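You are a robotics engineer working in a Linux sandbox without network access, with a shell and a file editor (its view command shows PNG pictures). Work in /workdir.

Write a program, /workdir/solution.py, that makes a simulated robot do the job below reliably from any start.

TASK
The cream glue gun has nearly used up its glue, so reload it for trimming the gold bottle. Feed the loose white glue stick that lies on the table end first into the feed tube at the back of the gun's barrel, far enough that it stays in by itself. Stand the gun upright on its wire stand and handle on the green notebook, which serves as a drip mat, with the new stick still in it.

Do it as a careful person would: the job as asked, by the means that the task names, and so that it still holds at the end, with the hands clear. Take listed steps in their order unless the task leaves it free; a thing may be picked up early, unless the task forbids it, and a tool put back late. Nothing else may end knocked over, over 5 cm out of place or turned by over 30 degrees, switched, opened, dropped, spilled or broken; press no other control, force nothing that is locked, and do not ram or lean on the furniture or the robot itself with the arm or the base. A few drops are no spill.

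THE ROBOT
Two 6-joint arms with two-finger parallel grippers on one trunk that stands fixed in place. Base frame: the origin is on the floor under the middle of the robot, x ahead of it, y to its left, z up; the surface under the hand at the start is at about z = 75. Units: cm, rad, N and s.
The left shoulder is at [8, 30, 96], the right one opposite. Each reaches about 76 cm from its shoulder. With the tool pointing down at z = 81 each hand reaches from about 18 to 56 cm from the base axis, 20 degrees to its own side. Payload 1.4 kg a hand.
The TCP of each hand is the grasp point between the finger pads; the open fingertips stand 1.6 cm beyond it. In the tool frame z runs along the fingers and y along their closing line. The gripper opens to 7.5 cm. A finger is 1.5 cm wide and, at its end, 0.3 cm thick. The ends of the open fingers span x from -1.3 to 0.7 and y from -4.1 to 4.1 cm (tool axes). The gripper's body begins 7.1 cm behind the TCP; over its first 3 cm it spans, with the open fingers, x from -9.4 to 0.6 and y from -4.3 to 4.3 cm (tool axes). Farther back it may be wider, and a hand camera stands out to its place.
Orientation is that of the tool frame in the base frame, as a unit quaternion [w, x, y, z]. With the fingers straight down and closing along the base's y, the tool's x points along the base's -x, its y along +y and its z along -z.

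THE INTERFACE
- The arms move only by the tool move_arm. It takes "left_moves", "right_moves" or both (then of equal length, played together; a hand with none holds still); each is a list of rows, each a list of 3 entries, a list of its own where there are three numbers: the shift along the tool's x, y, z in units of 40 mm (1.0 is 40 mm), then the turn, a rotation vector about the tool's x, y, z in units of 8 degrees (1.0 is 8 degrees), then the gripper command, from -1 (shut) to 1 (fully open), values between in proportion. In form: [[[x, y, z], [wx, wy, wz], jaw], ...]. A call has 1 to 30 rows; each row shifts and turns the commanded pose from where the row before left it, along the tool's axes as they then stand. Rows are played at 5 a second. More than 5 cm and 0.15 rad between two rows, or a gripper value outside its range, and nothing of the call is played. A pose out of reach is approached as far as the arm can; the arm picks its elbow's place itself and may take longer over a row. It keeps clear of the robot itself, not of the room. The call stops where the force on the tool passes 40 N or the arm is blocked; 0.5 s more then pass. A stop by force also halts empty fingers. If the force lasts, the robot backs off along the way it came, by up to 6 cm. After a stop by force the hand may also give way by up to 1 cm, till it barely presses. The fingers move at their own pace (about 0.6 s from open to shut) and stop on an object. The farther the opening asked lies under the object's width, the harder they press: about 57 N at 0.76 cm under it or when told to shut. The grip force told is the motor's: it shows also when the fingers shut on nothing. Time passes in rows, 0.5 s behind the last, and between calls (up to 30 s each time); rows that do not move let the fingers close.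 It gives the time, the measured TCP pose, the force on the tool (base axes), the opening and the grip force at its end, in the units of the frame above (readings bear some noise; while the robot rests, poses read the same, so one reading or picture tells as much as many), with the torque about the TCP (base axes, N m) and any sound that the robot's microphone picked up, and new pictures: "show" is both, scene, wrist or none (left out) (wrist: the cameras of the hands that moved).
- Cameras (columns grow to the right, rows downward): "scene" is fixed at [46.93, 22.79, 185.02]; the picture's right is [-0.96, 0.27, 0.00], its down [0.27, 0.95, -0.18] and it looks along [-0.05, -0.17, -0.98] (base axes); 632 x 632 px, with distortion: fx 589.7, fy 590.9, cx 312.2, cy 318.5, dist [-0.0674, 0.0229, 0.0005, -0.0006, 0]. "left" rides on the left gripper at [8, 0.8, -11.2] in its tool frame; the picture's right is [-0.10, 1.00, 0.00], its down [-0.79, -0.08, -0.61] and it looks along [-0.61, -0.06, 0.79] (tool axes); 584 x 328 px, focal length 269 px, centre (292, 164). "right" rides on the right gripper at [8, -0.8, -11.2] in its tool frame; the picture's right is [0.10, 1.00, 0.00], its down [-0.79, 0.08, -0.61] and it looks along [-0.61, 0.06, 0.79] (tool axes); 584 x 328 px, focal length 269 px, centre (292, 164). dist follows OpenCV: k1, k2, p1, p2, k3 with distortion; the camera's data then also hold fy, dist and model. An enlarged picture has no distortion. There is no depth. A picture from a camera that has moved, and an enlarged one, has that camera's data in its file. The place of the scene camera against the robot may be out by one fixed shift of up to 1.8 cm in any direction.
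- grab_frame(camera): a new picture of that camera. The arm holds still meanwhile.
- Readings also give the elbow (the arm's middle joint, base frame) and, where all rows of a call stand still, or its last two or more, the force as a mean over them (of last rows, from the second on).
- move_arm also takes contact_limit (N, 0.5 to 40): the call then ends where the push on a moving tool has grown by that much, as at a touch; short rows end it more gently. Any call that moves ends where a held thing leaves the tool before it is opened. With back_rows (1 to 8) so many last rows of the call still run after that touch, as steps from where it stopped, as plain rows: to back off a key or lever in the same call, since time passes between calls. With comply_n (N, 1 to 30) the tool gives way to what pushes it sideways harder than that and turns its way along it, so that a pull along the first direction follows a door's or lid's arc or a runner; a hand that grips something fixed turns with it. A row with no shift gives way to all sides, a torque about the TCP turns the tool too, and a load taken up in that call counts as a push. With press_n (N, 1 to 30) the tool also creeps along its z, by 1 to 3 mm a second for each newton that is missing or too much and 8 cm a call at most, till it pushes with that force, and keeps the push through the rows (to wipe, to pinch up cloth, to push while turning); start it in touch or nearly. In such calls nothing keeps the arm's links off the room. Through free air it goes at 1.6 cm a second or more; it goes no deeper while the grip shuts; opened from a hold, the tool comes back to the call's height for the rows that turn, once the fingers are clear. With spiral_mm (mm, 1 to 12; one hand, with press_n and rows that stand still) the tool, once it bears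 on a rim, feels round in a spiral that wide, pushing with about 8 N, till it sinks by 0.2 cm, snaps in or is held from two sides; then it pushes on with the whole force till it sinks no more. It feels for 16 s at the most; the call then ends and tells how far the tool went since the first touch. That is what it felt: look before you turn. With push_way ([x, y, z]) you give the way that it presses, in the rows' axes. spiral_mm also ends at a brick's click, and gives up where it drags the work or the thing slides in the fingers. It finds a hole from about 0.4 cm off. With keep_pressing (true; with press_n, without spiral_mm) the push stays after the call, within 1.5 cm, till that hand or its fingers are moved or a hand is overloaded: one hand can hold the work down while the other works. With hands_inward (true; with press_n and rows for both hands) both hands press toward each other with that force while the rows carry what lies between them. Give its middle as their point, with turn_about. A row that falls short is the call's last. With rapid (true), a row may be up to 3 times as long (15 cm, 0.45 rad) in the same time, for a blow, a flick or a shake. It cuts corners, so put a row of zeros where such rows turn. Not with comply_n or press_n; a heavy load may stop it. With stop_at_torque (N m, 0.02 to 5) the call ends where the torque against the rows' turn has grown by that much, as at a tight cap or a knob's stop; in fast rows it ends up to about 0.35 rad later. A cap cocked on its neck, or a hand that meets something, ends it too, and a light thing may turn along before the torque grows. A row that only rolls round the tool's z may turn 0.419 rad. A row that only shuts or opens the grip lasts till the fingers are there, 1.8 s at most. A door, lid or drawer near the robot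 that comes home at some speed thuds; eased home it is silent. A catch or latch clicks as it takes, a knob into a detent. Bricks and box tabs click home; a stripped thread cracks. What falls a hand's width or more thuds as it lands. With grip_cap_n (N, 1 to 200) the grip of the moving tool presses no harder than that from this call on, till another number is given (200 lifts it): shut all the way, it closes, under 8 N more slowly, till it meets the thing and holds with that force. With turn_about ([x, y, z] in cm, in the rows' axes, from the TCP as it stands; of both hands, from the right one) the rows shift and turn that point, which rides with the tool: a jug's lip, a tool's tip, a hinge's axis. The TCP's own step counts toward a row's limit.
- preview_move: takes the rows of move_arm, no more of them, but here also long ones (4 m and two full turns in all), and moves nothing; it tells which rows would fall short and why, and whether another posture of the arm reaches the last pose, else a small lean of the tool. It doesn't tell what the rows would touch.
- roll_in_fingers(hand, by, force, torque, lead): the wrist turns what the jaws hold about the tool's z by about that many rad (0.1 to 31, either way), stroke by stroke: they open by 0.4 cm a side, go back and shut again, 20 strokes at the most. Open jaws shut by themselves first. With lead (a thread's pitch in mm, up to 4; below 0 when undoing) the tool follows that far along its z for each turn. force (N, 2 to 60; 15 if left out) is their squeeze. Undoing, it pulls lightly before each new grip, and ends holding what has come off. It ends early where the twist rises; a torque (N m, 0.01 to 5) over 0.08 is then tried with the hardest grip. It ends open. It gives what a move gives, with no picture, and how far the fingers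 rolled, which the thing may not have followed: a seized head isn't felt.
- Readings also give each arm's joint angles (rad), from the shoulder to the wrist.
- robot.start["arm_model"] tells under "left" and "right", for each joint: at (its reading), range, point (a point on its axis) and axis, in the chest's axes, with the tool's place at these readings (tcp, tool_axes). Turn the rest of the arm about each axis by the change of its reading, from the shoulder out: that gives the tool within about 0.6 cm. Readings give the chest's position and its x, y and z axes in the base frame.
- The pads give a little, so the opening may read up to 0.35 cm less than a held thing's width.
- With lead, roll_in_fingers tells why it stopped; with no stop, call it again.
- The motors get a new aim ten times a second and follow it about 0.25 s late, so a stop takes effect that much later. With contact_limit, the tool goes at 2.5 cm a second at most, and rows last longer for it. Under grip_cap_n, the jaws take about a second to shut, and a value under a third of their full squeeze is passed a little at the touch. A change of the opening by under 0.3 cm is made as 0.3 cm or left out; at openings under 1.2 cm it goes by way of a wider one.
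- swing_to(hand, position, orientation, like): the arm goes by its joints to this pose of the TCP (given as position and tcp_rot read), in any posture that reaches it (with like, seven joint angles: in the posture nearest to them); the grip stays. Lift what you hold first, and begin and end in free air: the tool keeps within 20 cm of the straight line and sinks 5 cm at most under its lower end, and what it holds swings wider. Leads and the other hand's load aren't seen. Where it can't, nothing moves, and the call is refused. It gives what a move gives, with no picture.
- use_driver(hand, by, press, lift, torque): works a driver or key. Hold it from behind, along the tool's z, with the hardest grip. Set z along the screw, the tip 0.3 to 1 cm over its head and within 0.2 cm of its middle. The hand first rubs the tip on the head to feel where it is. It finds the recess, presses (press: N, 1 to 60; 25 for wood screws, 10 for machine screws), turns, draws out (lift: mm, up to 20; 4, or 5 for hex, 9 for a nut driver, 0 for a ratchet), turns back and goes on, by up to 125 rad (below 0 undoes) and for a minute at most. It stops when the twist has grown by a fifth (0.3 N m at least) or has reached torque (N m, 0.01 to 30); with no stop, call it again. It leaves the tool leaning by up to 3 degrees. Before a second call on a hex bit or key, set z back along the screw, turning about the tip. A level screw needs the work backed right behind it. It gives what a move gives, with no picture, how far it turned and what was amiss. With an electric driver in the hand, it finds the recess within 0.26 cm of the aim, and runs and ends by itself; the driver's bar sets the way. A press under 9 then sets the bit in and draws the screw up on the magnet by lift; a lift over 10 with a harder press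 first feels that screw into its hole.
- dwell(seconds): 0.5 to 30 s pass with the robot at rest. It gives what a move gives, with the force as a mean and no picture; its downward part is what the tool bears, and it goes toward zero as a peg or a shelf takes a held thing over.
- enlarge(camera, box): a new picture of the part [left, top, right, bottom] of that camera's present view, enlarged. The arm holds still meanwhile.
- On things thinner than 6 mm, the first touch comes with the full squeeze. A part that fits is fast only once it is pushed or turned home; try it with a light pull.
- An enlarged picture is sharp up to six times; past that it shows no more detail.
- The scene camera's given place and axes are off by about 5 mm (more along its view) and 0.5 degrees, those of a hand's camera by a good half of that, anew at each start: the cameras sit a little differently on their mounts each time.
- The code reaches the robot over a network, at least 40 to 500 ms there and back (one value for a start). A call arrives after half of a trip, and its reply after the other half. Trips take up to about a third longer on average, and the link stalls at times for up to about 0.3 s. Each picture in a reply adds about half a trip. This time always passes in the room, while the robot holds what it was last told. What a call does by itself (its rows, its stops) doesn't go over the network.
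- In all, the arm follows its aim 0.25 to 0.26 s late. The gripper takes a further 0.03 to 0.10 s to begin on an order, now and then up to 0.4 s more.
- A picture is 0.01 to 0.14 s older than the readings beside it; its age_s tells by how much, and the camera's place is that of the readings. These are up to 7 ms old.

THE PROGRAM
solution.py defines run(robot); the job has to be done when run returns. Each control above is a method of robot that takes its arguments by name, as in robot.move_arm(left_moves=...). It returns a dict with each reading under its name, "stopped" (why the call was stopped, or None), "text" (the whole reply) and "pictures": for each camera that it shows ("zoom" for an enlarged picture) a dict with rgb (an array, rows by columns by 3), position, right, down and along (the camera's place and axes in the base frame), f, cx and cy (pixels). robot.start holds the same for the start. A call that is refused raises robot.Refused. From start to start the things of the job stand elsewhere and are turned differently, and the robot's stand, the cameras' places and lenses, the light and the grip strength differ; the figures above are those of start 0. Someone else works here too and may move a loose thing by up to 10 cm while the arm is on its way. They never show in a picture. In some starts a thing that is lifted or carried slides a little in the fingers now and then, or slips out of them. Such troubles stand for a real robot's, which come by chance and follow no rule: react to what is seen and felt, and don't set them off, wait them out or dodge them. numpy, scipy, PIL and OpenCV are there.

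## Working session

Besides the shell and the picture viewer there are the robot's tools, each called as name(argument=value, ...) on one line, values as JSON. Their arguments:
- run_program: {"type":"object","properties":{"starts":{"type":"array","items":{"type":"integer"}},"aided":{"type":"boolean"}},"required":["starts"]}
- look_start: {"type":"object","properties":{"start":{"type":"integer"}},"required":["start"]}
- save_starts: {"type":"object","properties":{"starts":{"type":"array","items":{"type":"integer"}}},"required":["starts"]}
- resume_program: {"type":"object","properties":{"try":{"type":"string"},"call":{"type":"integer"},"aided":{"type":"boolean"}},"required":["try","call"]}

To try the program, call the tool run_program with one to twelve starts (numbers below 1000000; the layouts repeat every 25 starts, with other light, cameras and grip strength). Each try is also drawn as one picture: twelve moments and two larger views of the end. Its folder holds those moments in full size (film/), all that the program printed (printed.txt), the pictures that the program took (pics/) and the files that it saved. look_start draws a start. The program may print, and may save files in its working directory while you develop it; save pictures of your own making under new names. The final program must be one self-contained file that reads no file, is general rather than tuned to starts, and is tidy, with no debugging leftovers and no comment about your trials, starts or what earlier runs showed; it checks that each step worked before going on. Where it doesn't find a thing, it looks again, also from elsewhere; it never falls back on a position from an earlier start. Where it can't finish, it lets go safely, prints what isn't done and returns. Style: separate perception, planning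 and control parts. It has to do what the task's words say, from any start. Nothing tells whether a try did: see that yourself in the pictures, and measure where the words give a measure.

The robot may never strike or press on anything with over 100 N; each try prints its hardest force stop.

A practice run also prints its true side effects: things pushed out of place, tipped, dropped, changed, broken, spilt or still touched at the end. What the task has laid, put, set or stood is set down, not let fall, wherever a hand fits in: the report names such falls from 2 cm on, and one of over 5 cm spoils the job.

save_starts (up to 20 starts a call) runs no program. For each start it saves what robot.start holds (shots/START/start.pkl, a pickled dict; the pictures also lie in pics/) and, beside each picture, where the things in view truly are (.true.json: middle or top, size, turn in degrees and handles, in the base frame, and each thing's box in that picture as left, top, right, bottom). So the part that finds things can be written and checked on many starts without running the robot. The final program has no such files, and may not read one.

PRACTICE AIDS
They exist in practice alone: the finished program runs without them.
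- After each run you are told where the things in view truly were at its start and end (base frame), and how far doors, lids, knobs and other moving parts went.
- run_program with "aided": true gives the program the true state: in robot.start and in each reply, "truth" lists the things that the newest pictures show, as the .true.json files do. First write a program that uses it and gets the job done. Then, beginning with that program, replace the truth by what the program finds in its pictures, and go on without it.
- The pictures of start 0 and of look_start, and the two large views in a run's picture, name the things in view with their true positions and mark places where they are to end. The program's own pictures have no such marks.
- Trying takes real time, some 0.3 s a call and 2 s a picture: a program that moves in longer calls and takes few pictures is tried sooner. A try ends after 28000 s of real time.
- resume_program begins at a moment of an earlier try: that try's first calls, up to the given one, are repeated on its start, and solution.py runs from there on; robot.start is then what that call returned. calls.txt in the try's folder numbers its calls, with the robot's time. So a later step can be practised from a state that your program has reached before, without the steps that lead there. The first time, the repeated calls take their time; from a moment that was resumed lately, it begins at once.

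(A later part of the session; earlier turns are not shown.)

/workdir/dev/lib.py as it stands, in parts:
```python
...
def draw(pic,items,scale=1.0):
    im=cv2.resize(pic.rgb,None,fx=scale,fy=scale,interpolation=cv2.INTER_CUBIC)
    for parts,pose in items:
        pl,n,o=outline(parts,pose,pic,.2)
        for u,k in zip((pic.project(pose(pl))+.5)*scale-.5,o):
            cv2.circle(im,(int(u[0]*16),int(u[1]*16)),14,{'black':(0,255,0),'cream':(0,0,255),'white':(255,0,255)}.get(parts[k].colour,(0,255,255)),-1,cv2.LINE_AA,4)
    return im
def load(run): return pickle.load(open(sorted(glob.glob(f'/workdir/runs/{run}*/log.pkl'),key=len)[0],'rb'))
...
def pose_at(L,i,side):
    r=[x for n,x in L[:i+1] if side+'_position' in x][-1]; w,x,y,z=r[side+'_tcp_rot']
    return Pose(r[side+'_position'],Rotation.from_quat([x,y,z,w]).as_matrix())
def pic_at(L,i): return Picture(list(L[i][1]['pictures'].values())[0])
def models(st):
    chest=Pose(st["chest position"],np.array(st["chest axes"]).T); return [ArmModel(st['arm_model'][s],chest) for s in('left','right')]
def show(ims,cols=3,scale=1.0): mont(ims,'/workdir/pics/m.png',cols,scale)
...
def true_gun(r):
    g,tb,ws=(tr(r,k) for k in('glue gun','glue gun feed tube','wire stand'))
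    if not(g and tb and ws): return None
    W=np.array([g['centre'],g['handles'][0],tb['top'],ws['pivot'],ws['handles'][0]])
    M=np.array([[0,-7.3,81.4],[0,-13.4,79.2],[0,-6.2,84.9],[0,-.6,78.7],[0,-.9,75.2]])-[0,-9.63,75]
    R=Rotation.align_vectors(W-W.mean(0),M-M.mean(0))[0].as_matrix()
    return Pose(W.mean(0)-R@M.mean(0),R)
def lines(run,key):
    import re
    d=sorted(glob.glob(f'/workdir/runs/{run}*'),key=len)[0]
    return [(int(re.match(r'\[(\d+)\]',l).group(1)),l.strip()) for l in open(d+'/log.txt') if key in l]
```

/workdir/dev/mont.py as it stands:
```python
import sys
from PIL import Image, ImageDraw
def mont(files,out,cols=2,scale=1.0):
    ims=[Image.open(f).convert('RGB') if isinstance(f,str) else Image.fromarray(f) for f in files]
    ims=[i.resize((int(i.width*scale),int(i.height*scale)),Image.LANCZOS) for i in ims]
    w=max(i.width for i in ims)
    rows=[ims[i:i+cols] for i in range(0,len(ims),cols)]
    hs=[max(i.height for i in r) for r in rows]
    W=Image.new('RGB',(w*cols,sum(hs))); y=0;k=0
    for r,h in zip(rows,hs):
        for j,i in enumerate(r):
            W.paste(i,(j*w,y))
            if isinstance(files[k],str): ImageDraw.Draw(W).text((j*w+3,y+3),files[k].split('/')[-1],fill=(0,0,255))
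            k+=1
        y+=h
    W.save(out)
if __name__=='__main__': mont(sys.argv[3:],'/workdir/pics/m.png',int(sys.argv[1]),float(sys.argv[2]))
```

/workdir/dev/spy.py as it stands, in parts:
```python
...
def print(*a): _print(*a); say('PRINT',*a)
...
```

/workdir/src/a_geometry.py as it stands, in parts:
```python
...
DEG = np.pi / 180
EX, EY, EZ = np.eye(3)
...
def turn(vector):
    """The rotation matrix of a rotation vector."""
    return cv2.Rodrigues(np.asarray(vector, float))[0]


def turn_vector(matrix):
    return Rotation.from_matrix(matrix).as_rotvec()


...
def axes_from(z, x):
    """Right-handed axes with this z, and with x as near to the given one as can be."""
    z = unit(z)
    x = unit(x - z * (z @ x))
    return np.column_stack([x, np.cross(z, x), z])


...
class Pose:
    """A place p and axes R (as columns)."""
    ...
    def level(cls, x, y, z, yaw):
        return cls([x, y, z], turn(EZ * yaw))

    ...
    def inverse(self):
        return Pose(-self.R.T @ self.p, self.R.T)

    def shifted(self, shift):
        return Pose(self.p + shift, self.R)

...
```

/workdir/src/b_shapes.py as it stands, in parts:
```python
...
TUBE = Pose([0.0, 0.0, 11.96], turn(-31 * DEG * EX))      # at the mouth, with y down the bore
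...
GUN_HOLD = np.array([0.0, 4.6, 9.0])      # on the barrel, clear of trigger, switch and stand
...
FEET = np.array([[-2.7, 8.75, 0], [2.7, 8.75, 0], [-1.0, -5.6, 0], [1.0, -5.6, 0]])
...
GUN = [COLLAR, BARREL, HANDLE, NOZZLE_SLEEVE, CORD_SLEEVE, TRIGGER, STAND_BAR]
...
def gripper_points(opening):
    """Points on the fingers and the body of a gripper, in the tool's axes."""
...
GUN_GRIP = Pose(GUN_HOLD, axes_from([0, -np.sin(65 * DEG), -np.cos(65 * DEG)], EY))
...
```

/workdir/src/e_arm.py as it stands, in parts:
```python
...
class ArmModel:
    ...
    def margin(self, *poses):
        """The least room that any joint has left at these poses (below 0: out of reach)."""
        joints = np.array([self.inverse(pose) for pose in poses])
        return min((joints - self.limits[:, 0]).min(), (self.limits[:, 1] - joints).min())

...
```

View /workdir/runs/016_start29/film.png

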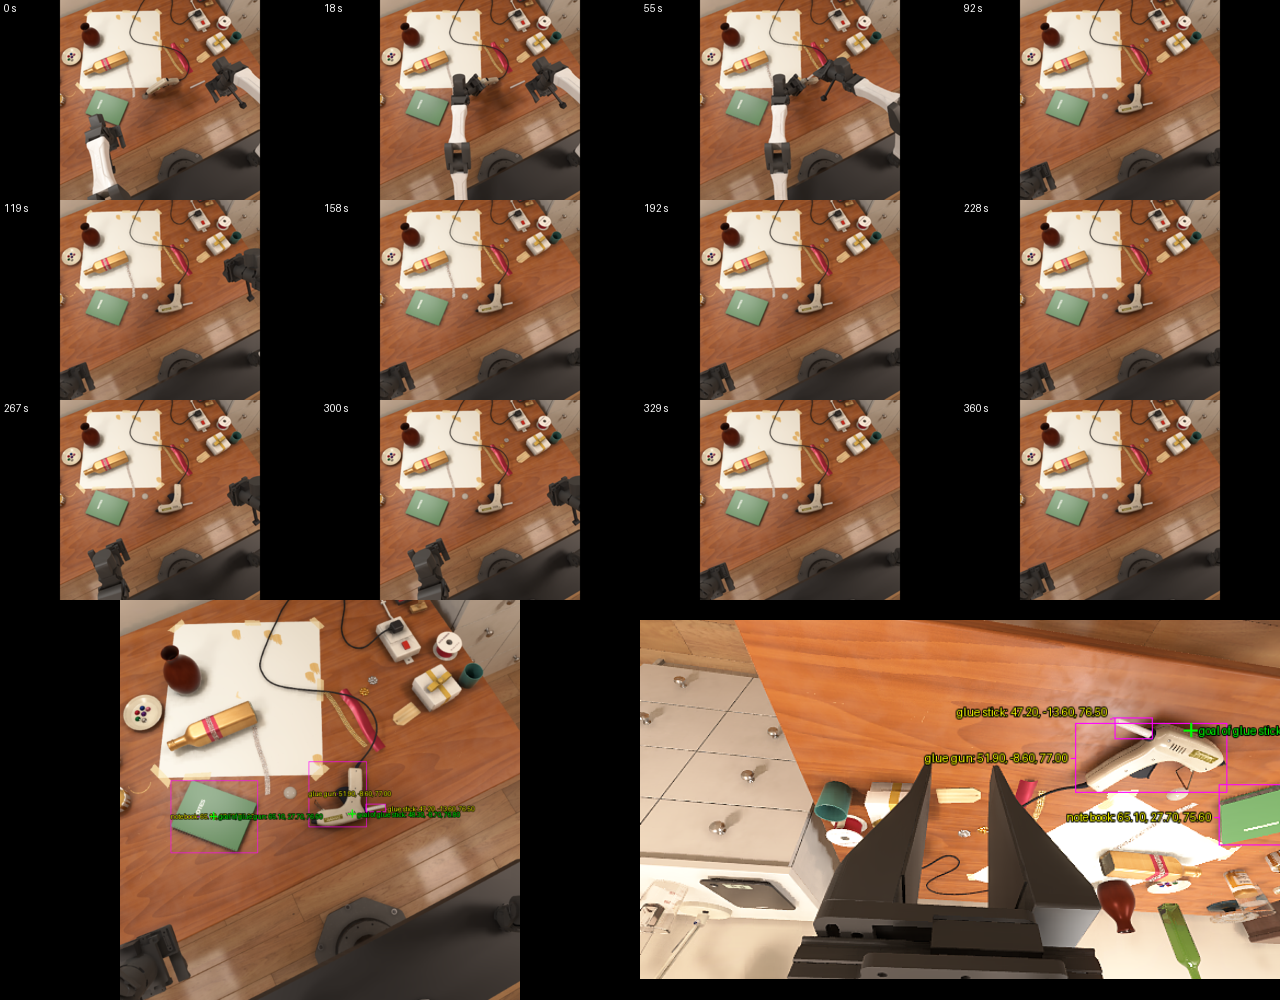

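```bash
cd /workdir/dev; cat > t42.py <<'E'
from lib import *
for run,rng in (('016_start29',range(74,86)),):
  L=load(run); M=models(L[0][1])[0]
  for i in rng:
    n,r=L[i]; g=true_gun(r)
    if 'left_position' in r:
        aim=r.get('_aim_left'); P=pose_at(L,i,'left')
        print(i,r['time_s'],P.p,aim and aim[0],r['left_finger_gap'],r['left_grip_force'],r['left_wrist_force'],'margin %.2f'%M.margin(P),g and (g.p,turn_vector(g.R)/DEG,'tcp in gun',g.inverse()(P.p),'feet',g(FEET)[:,2]))
  print(L[79][1]['text'][:900]); print(M.inverse(pose_at(L,78,'left')),M.limits.T)
for run in ('012_start1','012_start3'):
  L=load(run); k=lines(run,'STOPPED')[0][0]
  for i in range(k-3,k+3):
    n,r=L[i]; g=true_gun(r)
    if 'left_position' in r:
        aim=r.get('_aim_left'); P=pose_at(L,i,'left')
        print(i,r['time_s'],P.p,aim and aim[0],r['left_finger_gap'],r['left_grip_force'],g and (g.p,turn_vector(g.R)/DEG,'tcp in gun',g.inverse()(P.p)),r['stopped'])
E
python3 t42.py
```

```text
76 78.7 [60.93 -5.06 85.16] None 3.52 55.0 [-0.8, 1.9, 0.7] margin 0.47 (array([61.93, -9.49, 75.  ]), array([0.22, 0.67, 6.15]), 'tcp in gun', array([-0.63,  4.56, 10.13]), 'feet', array([75.07, 75.01, 74.99, 74.97]))
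79 80.8 [60.4  -4.8  92.12] [60.71 -5.33 93.88] 2.62 0.2 [3.8, -0.9, -1.8] margin 0.31 (array([59.81, -8.24, 75.39]), array([ 3.14, -7.02,  9.07]), 'tcp in gun', array([ 3.22,  4.05, 16.29]), 'feet', array([75.44, 76.12, 75.01, 75.26]))
80 81.5 [60.51 -4.74 91.95] None 0.0 43.3 [6.2, -2.6, 0.9] margin 0.32 (array([58.75, -8.78, 77.2 ]), array([ 16.09, -91.58,  13.4 ]), 'tcp in gun', array([14.52,  3.59, -3.66]), 'feet', array([74.7 , 80.09, 76.08, 78.08]))
81 82.3 [60.39 -4.76 90.84] [60.71 -5.33 92.74] 0.0 43.1 [-4.6, 2.5, -0.4] margin 0.34 (array([58.75, -8.78, 77.2 ]), array([ 16.09, -91.58,  13.4 ]), 'tcp in gun', array([13.41,  3.58, -3.48]), 'feet', array([74.7 , 80.09, 76.08, 78.08]))
82 83.5 [60.68 -4.85 94.89] [60.71 -5.33 95.74] 0.0 43.9 [-11.1, 3.5, -1.7] margin 0.24 (array([58.75, -8.78, 77.2 ]), array([ 16.09, -91.58,  13.4 ]), 'tcp in gun', array([17.45,  3.5 , -3.92]), 'feet', array([74.7 , 80.09, 76.08, 78.08]))
83 85.3 [60.64 -4.84 94.97] [60.71 -5.33 95.74] 7.49 0.1 [1.6, 0.0, 0.9] margin 0.23 (array([58.75, -8.78, 77.2 ]), array([ 16.09, -91.58,  13.4 ]), 'tcp in gun', array([17.53,  3.52, -3.89]), 'feet', array([74.7 , 80.09, 76.08, 78.08]))
84 86.5 [60.61 -4.81 95.92] [60.71 -5.33 96.77] 7.49 0.1 [-14.0, 6.2, -3.0] margin 0.18 (array([58.75, -8.78, 77.2 ]), array([ 16.09, -91.58,  13.4 ]), 'tcp in gun', array([18.48,  3.58, -3.91]), 'feet', array([74.7 , 80.09, 76.08, 78.08]))
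85 91.7 [ 31.23  43.16 104.75] [ 31.91  43.64 104.59] 7.49 0.1 [-2.6, -2.1, -2.5] margin 0.20 None
time_s: 80.8
left_position: [60.4, -4.8, 92.12]
left_tcp_rot: [0.421, 0.537, 0.657, -0.32]
left_wrist_force: [3.8, -0.9, -1.8]
left_wrist_torque: [0.14, 0.04, 0.02]
left_finger_gap: 2.62
left_grip_force: 0.2
left_joint angles: [0.408, 1.049, 0.0, 0.805, 0.401, 0.77, -0.565]
left_elbow: [28.81, 20.11, 109.1]
right_position: [31.99, -44.02, 104.17]
right_tcp_rot: [0.149, 0.002, 0.989, 0.001]
right_wrist_force: [0.1, 0.0, -2.1]
right_wrist_torque: [0.05, -0.03, -0.01]
right_finger_gap: 3.01
right_grip_force: 0.1
right_joint angles: [-0.508, 0.023, 0.0, 1.545, 1.312, 1.426, -0.485]
right_elbow: [8.28, -31.19, 122.41]
left joints allow a turn about the tool's z of: [1.396, -0.698]
chest position: [-0.02, 0.01, 96.0]
chest axes: [[1.0, 0.0, 0.0001], [0.0, 1.0, 0.0], [-0.0001, 0.0, 1.0]]
[ 0.41  1.13  0.96  0.12  0.75 -0.57] [[-2.58 -1.54  0.49 -1.54  0.03 -2.06]
 [ 3.02  2.06  3.05  1.54  3.11  2.06]]
95 137.0 [51.59 -6.09 84.41] None 3.46 55.4 (array([51.88, -9.71, 75.01]), array([0.18, 0.53, 1.28]), 'tcp in gun', array([-0.3 ,  3.66,  9.39])) None
98 140.8 [51.62 -5.65 91.74] None 0.0 43.4 (array([52.63, -7.26, 75.01]), array([-0.14, -0.05, -6.59]), 'tcp in gun', array([-1.17,  1.44, 16.74])) stopped in row 5 (left hand): the held thing left the tool; the commanded pose is now the measured one
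87 133.5 [51.89 -6.36 83.39] None 3.49 57.0 (array([52.12, -9.41, 75.01]), array([ 0.18,  0.34, -0.48]), 'tcp in gun', array([-0.3 ,  3.08,  8.37])) None
90 137.4 [51.93 -6.28 91.56] None 0.0 43.8 (array([51.77, -8.23, 75.  ]), array([ 0.  , -0.09, -0.88]), 'tcp in gun', array([ 0.16,  1.95, 16.56])) stopped in row 5 (left hand): the held thing left the tool; the commanded pose is now the measured one
```

```bash
cd /workdir/dev; cat > t43.py <<'E'
from lib import *
L=load('016_start29'); M=models(L[0][1])[0]
print('wrist in tool',M.wrist_in_tool,M.lengths)
g=true_gun(L[87][1]); print(g.p,g.R)
lev=Pose.level(*g.p[:2],75,g.yaw); P=lev.inverse()@g; print(P.p,P.R, [ (k,P(p.points)[:,2].min().round(2)) for k,p in enumerate(GUN)])
ims=[]
for i in (87,):
    pic=pic_at(L,i); ims.append(draw(pic,[(GUN,g)]))
k=[i for i,l in lines('016_start29','held_gun')][1]
pic=pic_at(L,k); g=true_gun(L[k][1]); ims.append(pic.rgb)
for i,(n,r) in enumerate(L):
    if n=='enlarge:right' and 36<i<45: ims.append(pic_at(L,i).rgb); break
im=cv2.imread(sorted(glob.glob('../runs/016_start29/film/*'))[2])[...,::-1]; print(im.shape); ims.append(cv2.resize(im[150:400,150:500],None,fx=2,fy=2))
show(ims,2,1.0)
E
python3 t43.py; ls ../runs/016_start29/film
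```

```text
wrist in tool [ -4.41  -0.   -16.63] [26.39 25.23  7.4 ]
00_0s.png
01_18s.png
02_55s.png
03_92s.png
04_119s.png
05_158s.png
06_192s.png
07_228s.png
08_267s.png
09_300s.png
10_329s.png
11_360s.pngTraceback (most recent call last):
  File "/workdir/dev/t43.py", line 4, in <module>
    g=true_gun(L[87][1]); print(g.p,g.R)
                                ^^^
AttributeError: 'NoneType' object has no attribute 'p'
```

View /workdir/pics/m.png

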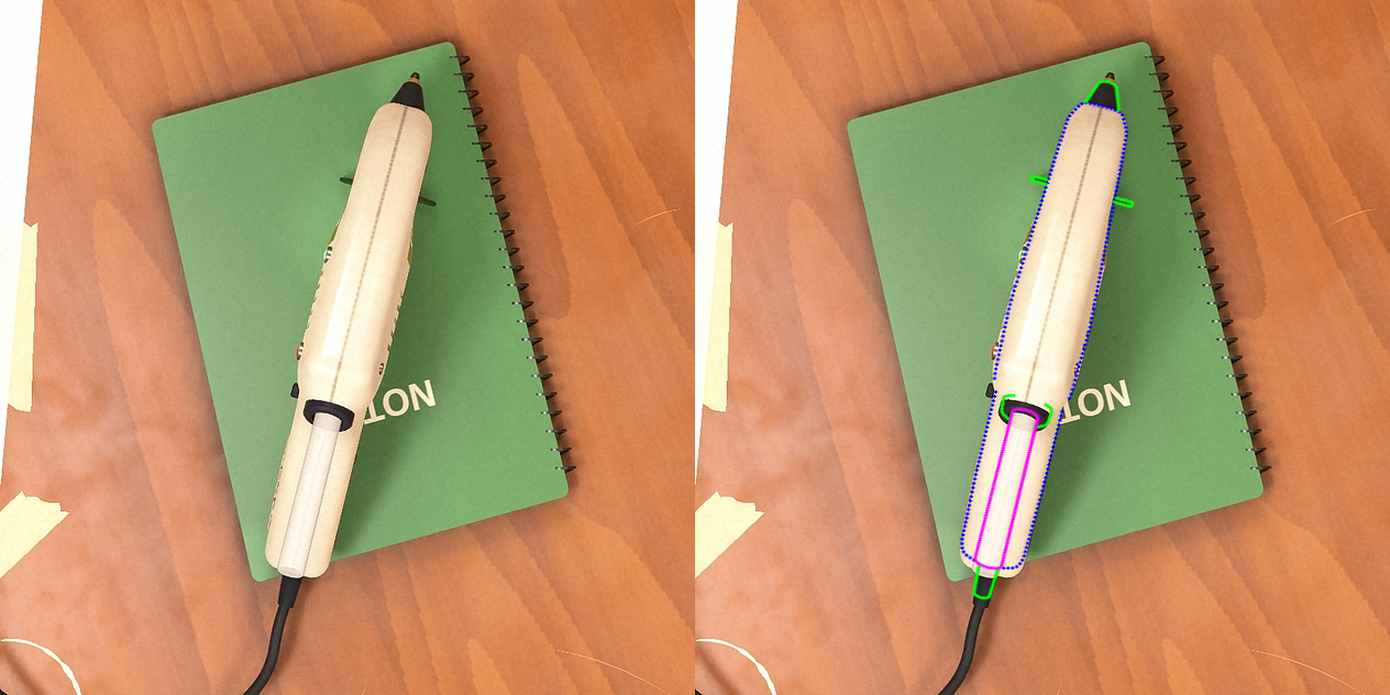

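```bash
cd /workdir/dev; sed -i 's/g=true_gun(L\[87\]\[1\])/g=true_gun(L[83][1])/' t43.py; python3 t43.py
```

```text
wrist in tool [ -4.41  -0.   -16.63] [26.39 25.23  7.4 ]
[58.75 -8.78 77.2 ] [[-0.04 -0.32 -0.95]
 [-0.04  0.95 -0.32]
 [ 1.    0.02 -0.05]]
[0.  0.  2.2] [[-0.05 -0.   -1.  ]
 [-0.02  1.    0.  ]
 [ 1.    0.02 -0.05]] [(0, np.float64(0.61)), (1, np.float64(0.02)), (2, np.float64(0.28)), (3, np.float64(1.38)), (4, np.float64(1.48)), (5, np.float64(1.34)), (6, np.float64(-0.11))]
(400, 640, 3)
```

View /workdir/pics/m.png

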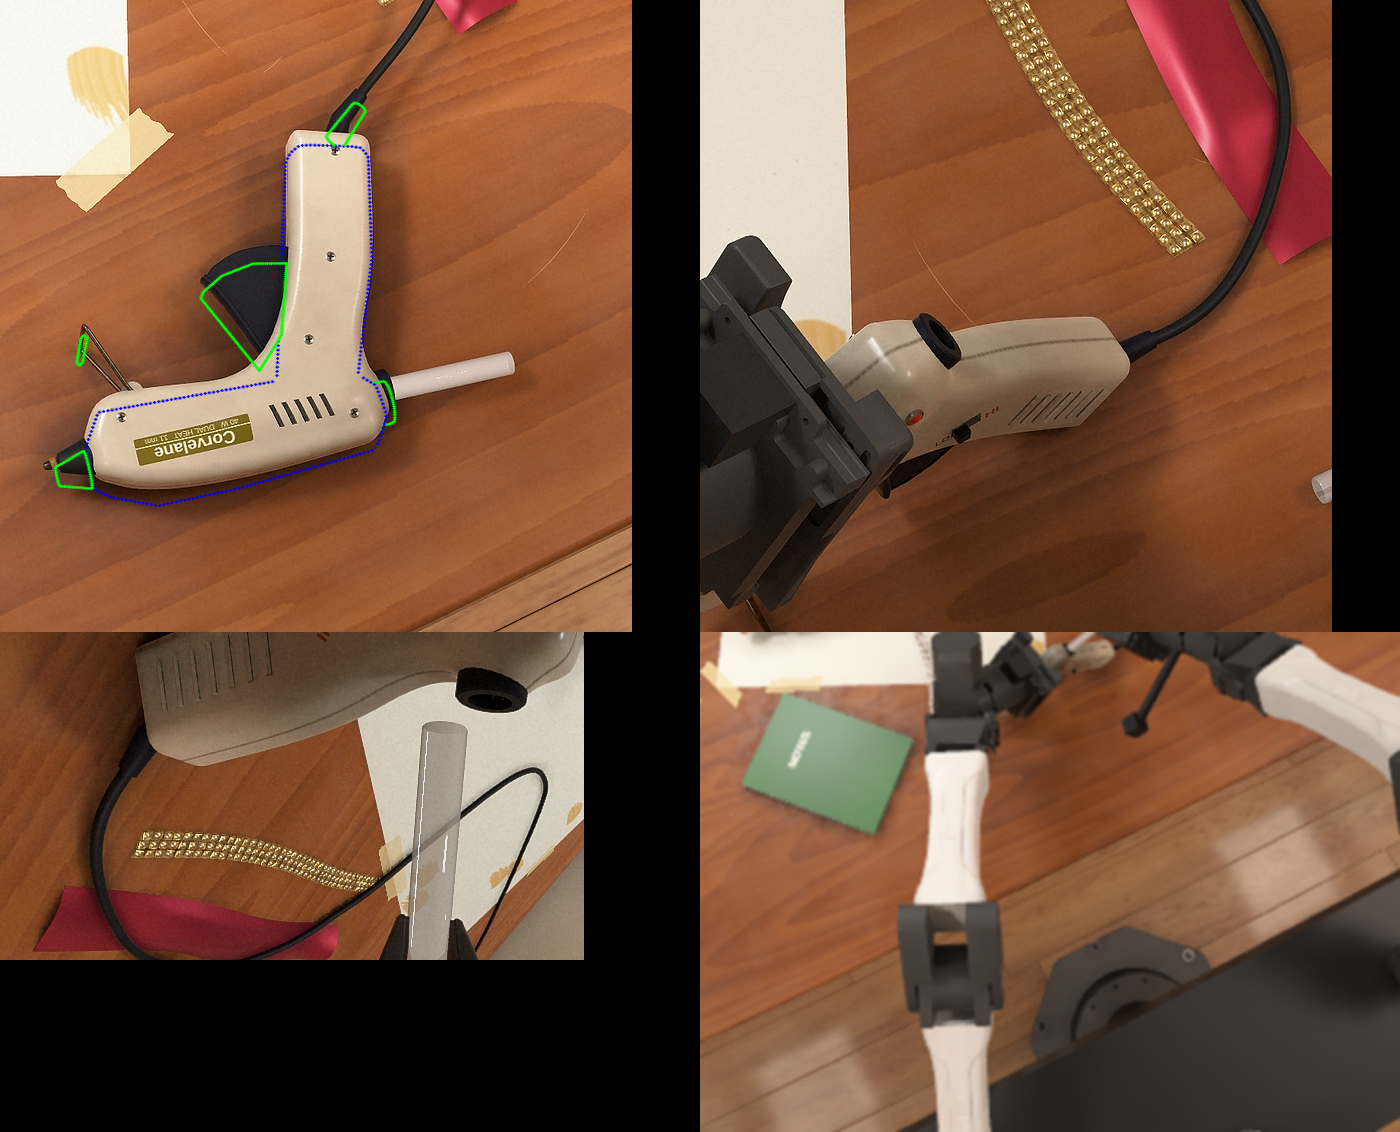

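```bash
cd /workdir/dev; cat > t44.py <<'E'
from lib import *
L=load('016_start29'); Ms=models(L[0][1])
def side_grip(side,lam=10,rho=15,along=9.6):
    return TUBE@Pose([0.5*side,along,0.2],turn(-side*rho*DEG*EY)@turn(-side*lam*DEG*EZ)@axes_from(-side*EX,EY))
def lying(side): return Pose([0,0,2.2],turn(EX*0.02)@turn(-side*93*DEG*EY))
for side in (1,-1):
    G=side_grip(side); print('side',side,'z',G.R[:,2],'cam',G([8,.8,-11.2]),'body low',G(gripper_points(6.4))[:,2].min(), 'pick z',(lying(side)@G).R[:,2],(lying(side)@G)(gripper_points(6.4))[:,2].min())
    for h,M in enumerate(Ms[:1]):
      for pos in ((45,-10),(55,-10),(65,-10),(70,-10),(45,12),(60,12),(45,32),(60,32),(70,32)):
        row=lambda f:''.join('#' if m>0.15 else '+' if m>0.04 else '.' for m in map(f,np.arange(-180,180,10)*DEG))
        def pick(y):
            t=Pose.level(*pos,75,y)@Pose(-lying(side)(GUN_HOLD)*[1,1,0])@lying(side)@G; return M.margin(t,t.shifted(5*EZ))
        def stand(y,G=G):
            t=Pose.level(*pos,75,y)@Pose([0,-3,0])@G; return M.margin(t,t.shifted(7*EZ))
        print(h,pos,'pick',row(pick),'stand',row(stand),'top',row(lambda y:stand(y,GUN_GRIP)))
print(' '*17+'-180     -90      0        90')
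E
python3 t44.py
```

```text
side 1 z [-0.95  0.02 -0.31] cam [12.7  14.68  6.22] body low 3.385663258386485 pick z [ 0.36  0.04 -0.93] -0.3260689118973099
0 (45, -10) pick ..............+####+................ stand ##.......................########### top ................##############......
0 (55, -10) pick .................................... stand ##........................########## top ..................###########.......
0 (65, -10) pick .................................... stand .............................####### top .....................+#####.........
0 (70, -10) pick .................................... stand ................................+... top ....................................
0 (45, 12) pick .+##............+###########++...... stand ####......................#######++# top .................################...
0 (60, 12) pick .................+###+.............. stand #####......................+######## top ...................#############....
0 (45, 32) pick ++#####............+##############++ stand ..+###.......................#####+. top ....................###############+
0 (60, 32) pick ...................+#####+.......... stand #######......................####### top ....................+##############.
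0 (70, 32) pick .................................... stand ######.........................##### top ......................###########...
side -1 z [ 0.95  0.02 -0.31] cam [-12.29  15.47   7.55] body low 3.385663258386485 pick z [-0.36  0.04 -0.93] -0.3260689118973099
0 (45, -10) pick ..........................+####+.... stand ........#############............... top ................##############......
0 (55, -10) pick .................................... stand .........############............... top ..................###########.......
0 (65, -10) pick .................................... stand ............#######................. top .....................+#####.........
0 (70, -10) pick .................................... stand ...............+.................... top ....................................
0 (45, 12) pick ..........##+.......++###########+.. stand ..........+####++#######............ top .................################...
0 (60, 12) pick ..............................####.. stand ..........+#############............ top ...................#############....
0 (45, 32) pick ............+####++++############### stand .............+###+..+######......... top ....................###############+
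0 (60, 32) pick ..............................###### stand ............+#############.......... top ....................+##############.
0 (70, 32) pick .................................... stand .............############........... top ......................###########...
                 -180     -90      0        90
```

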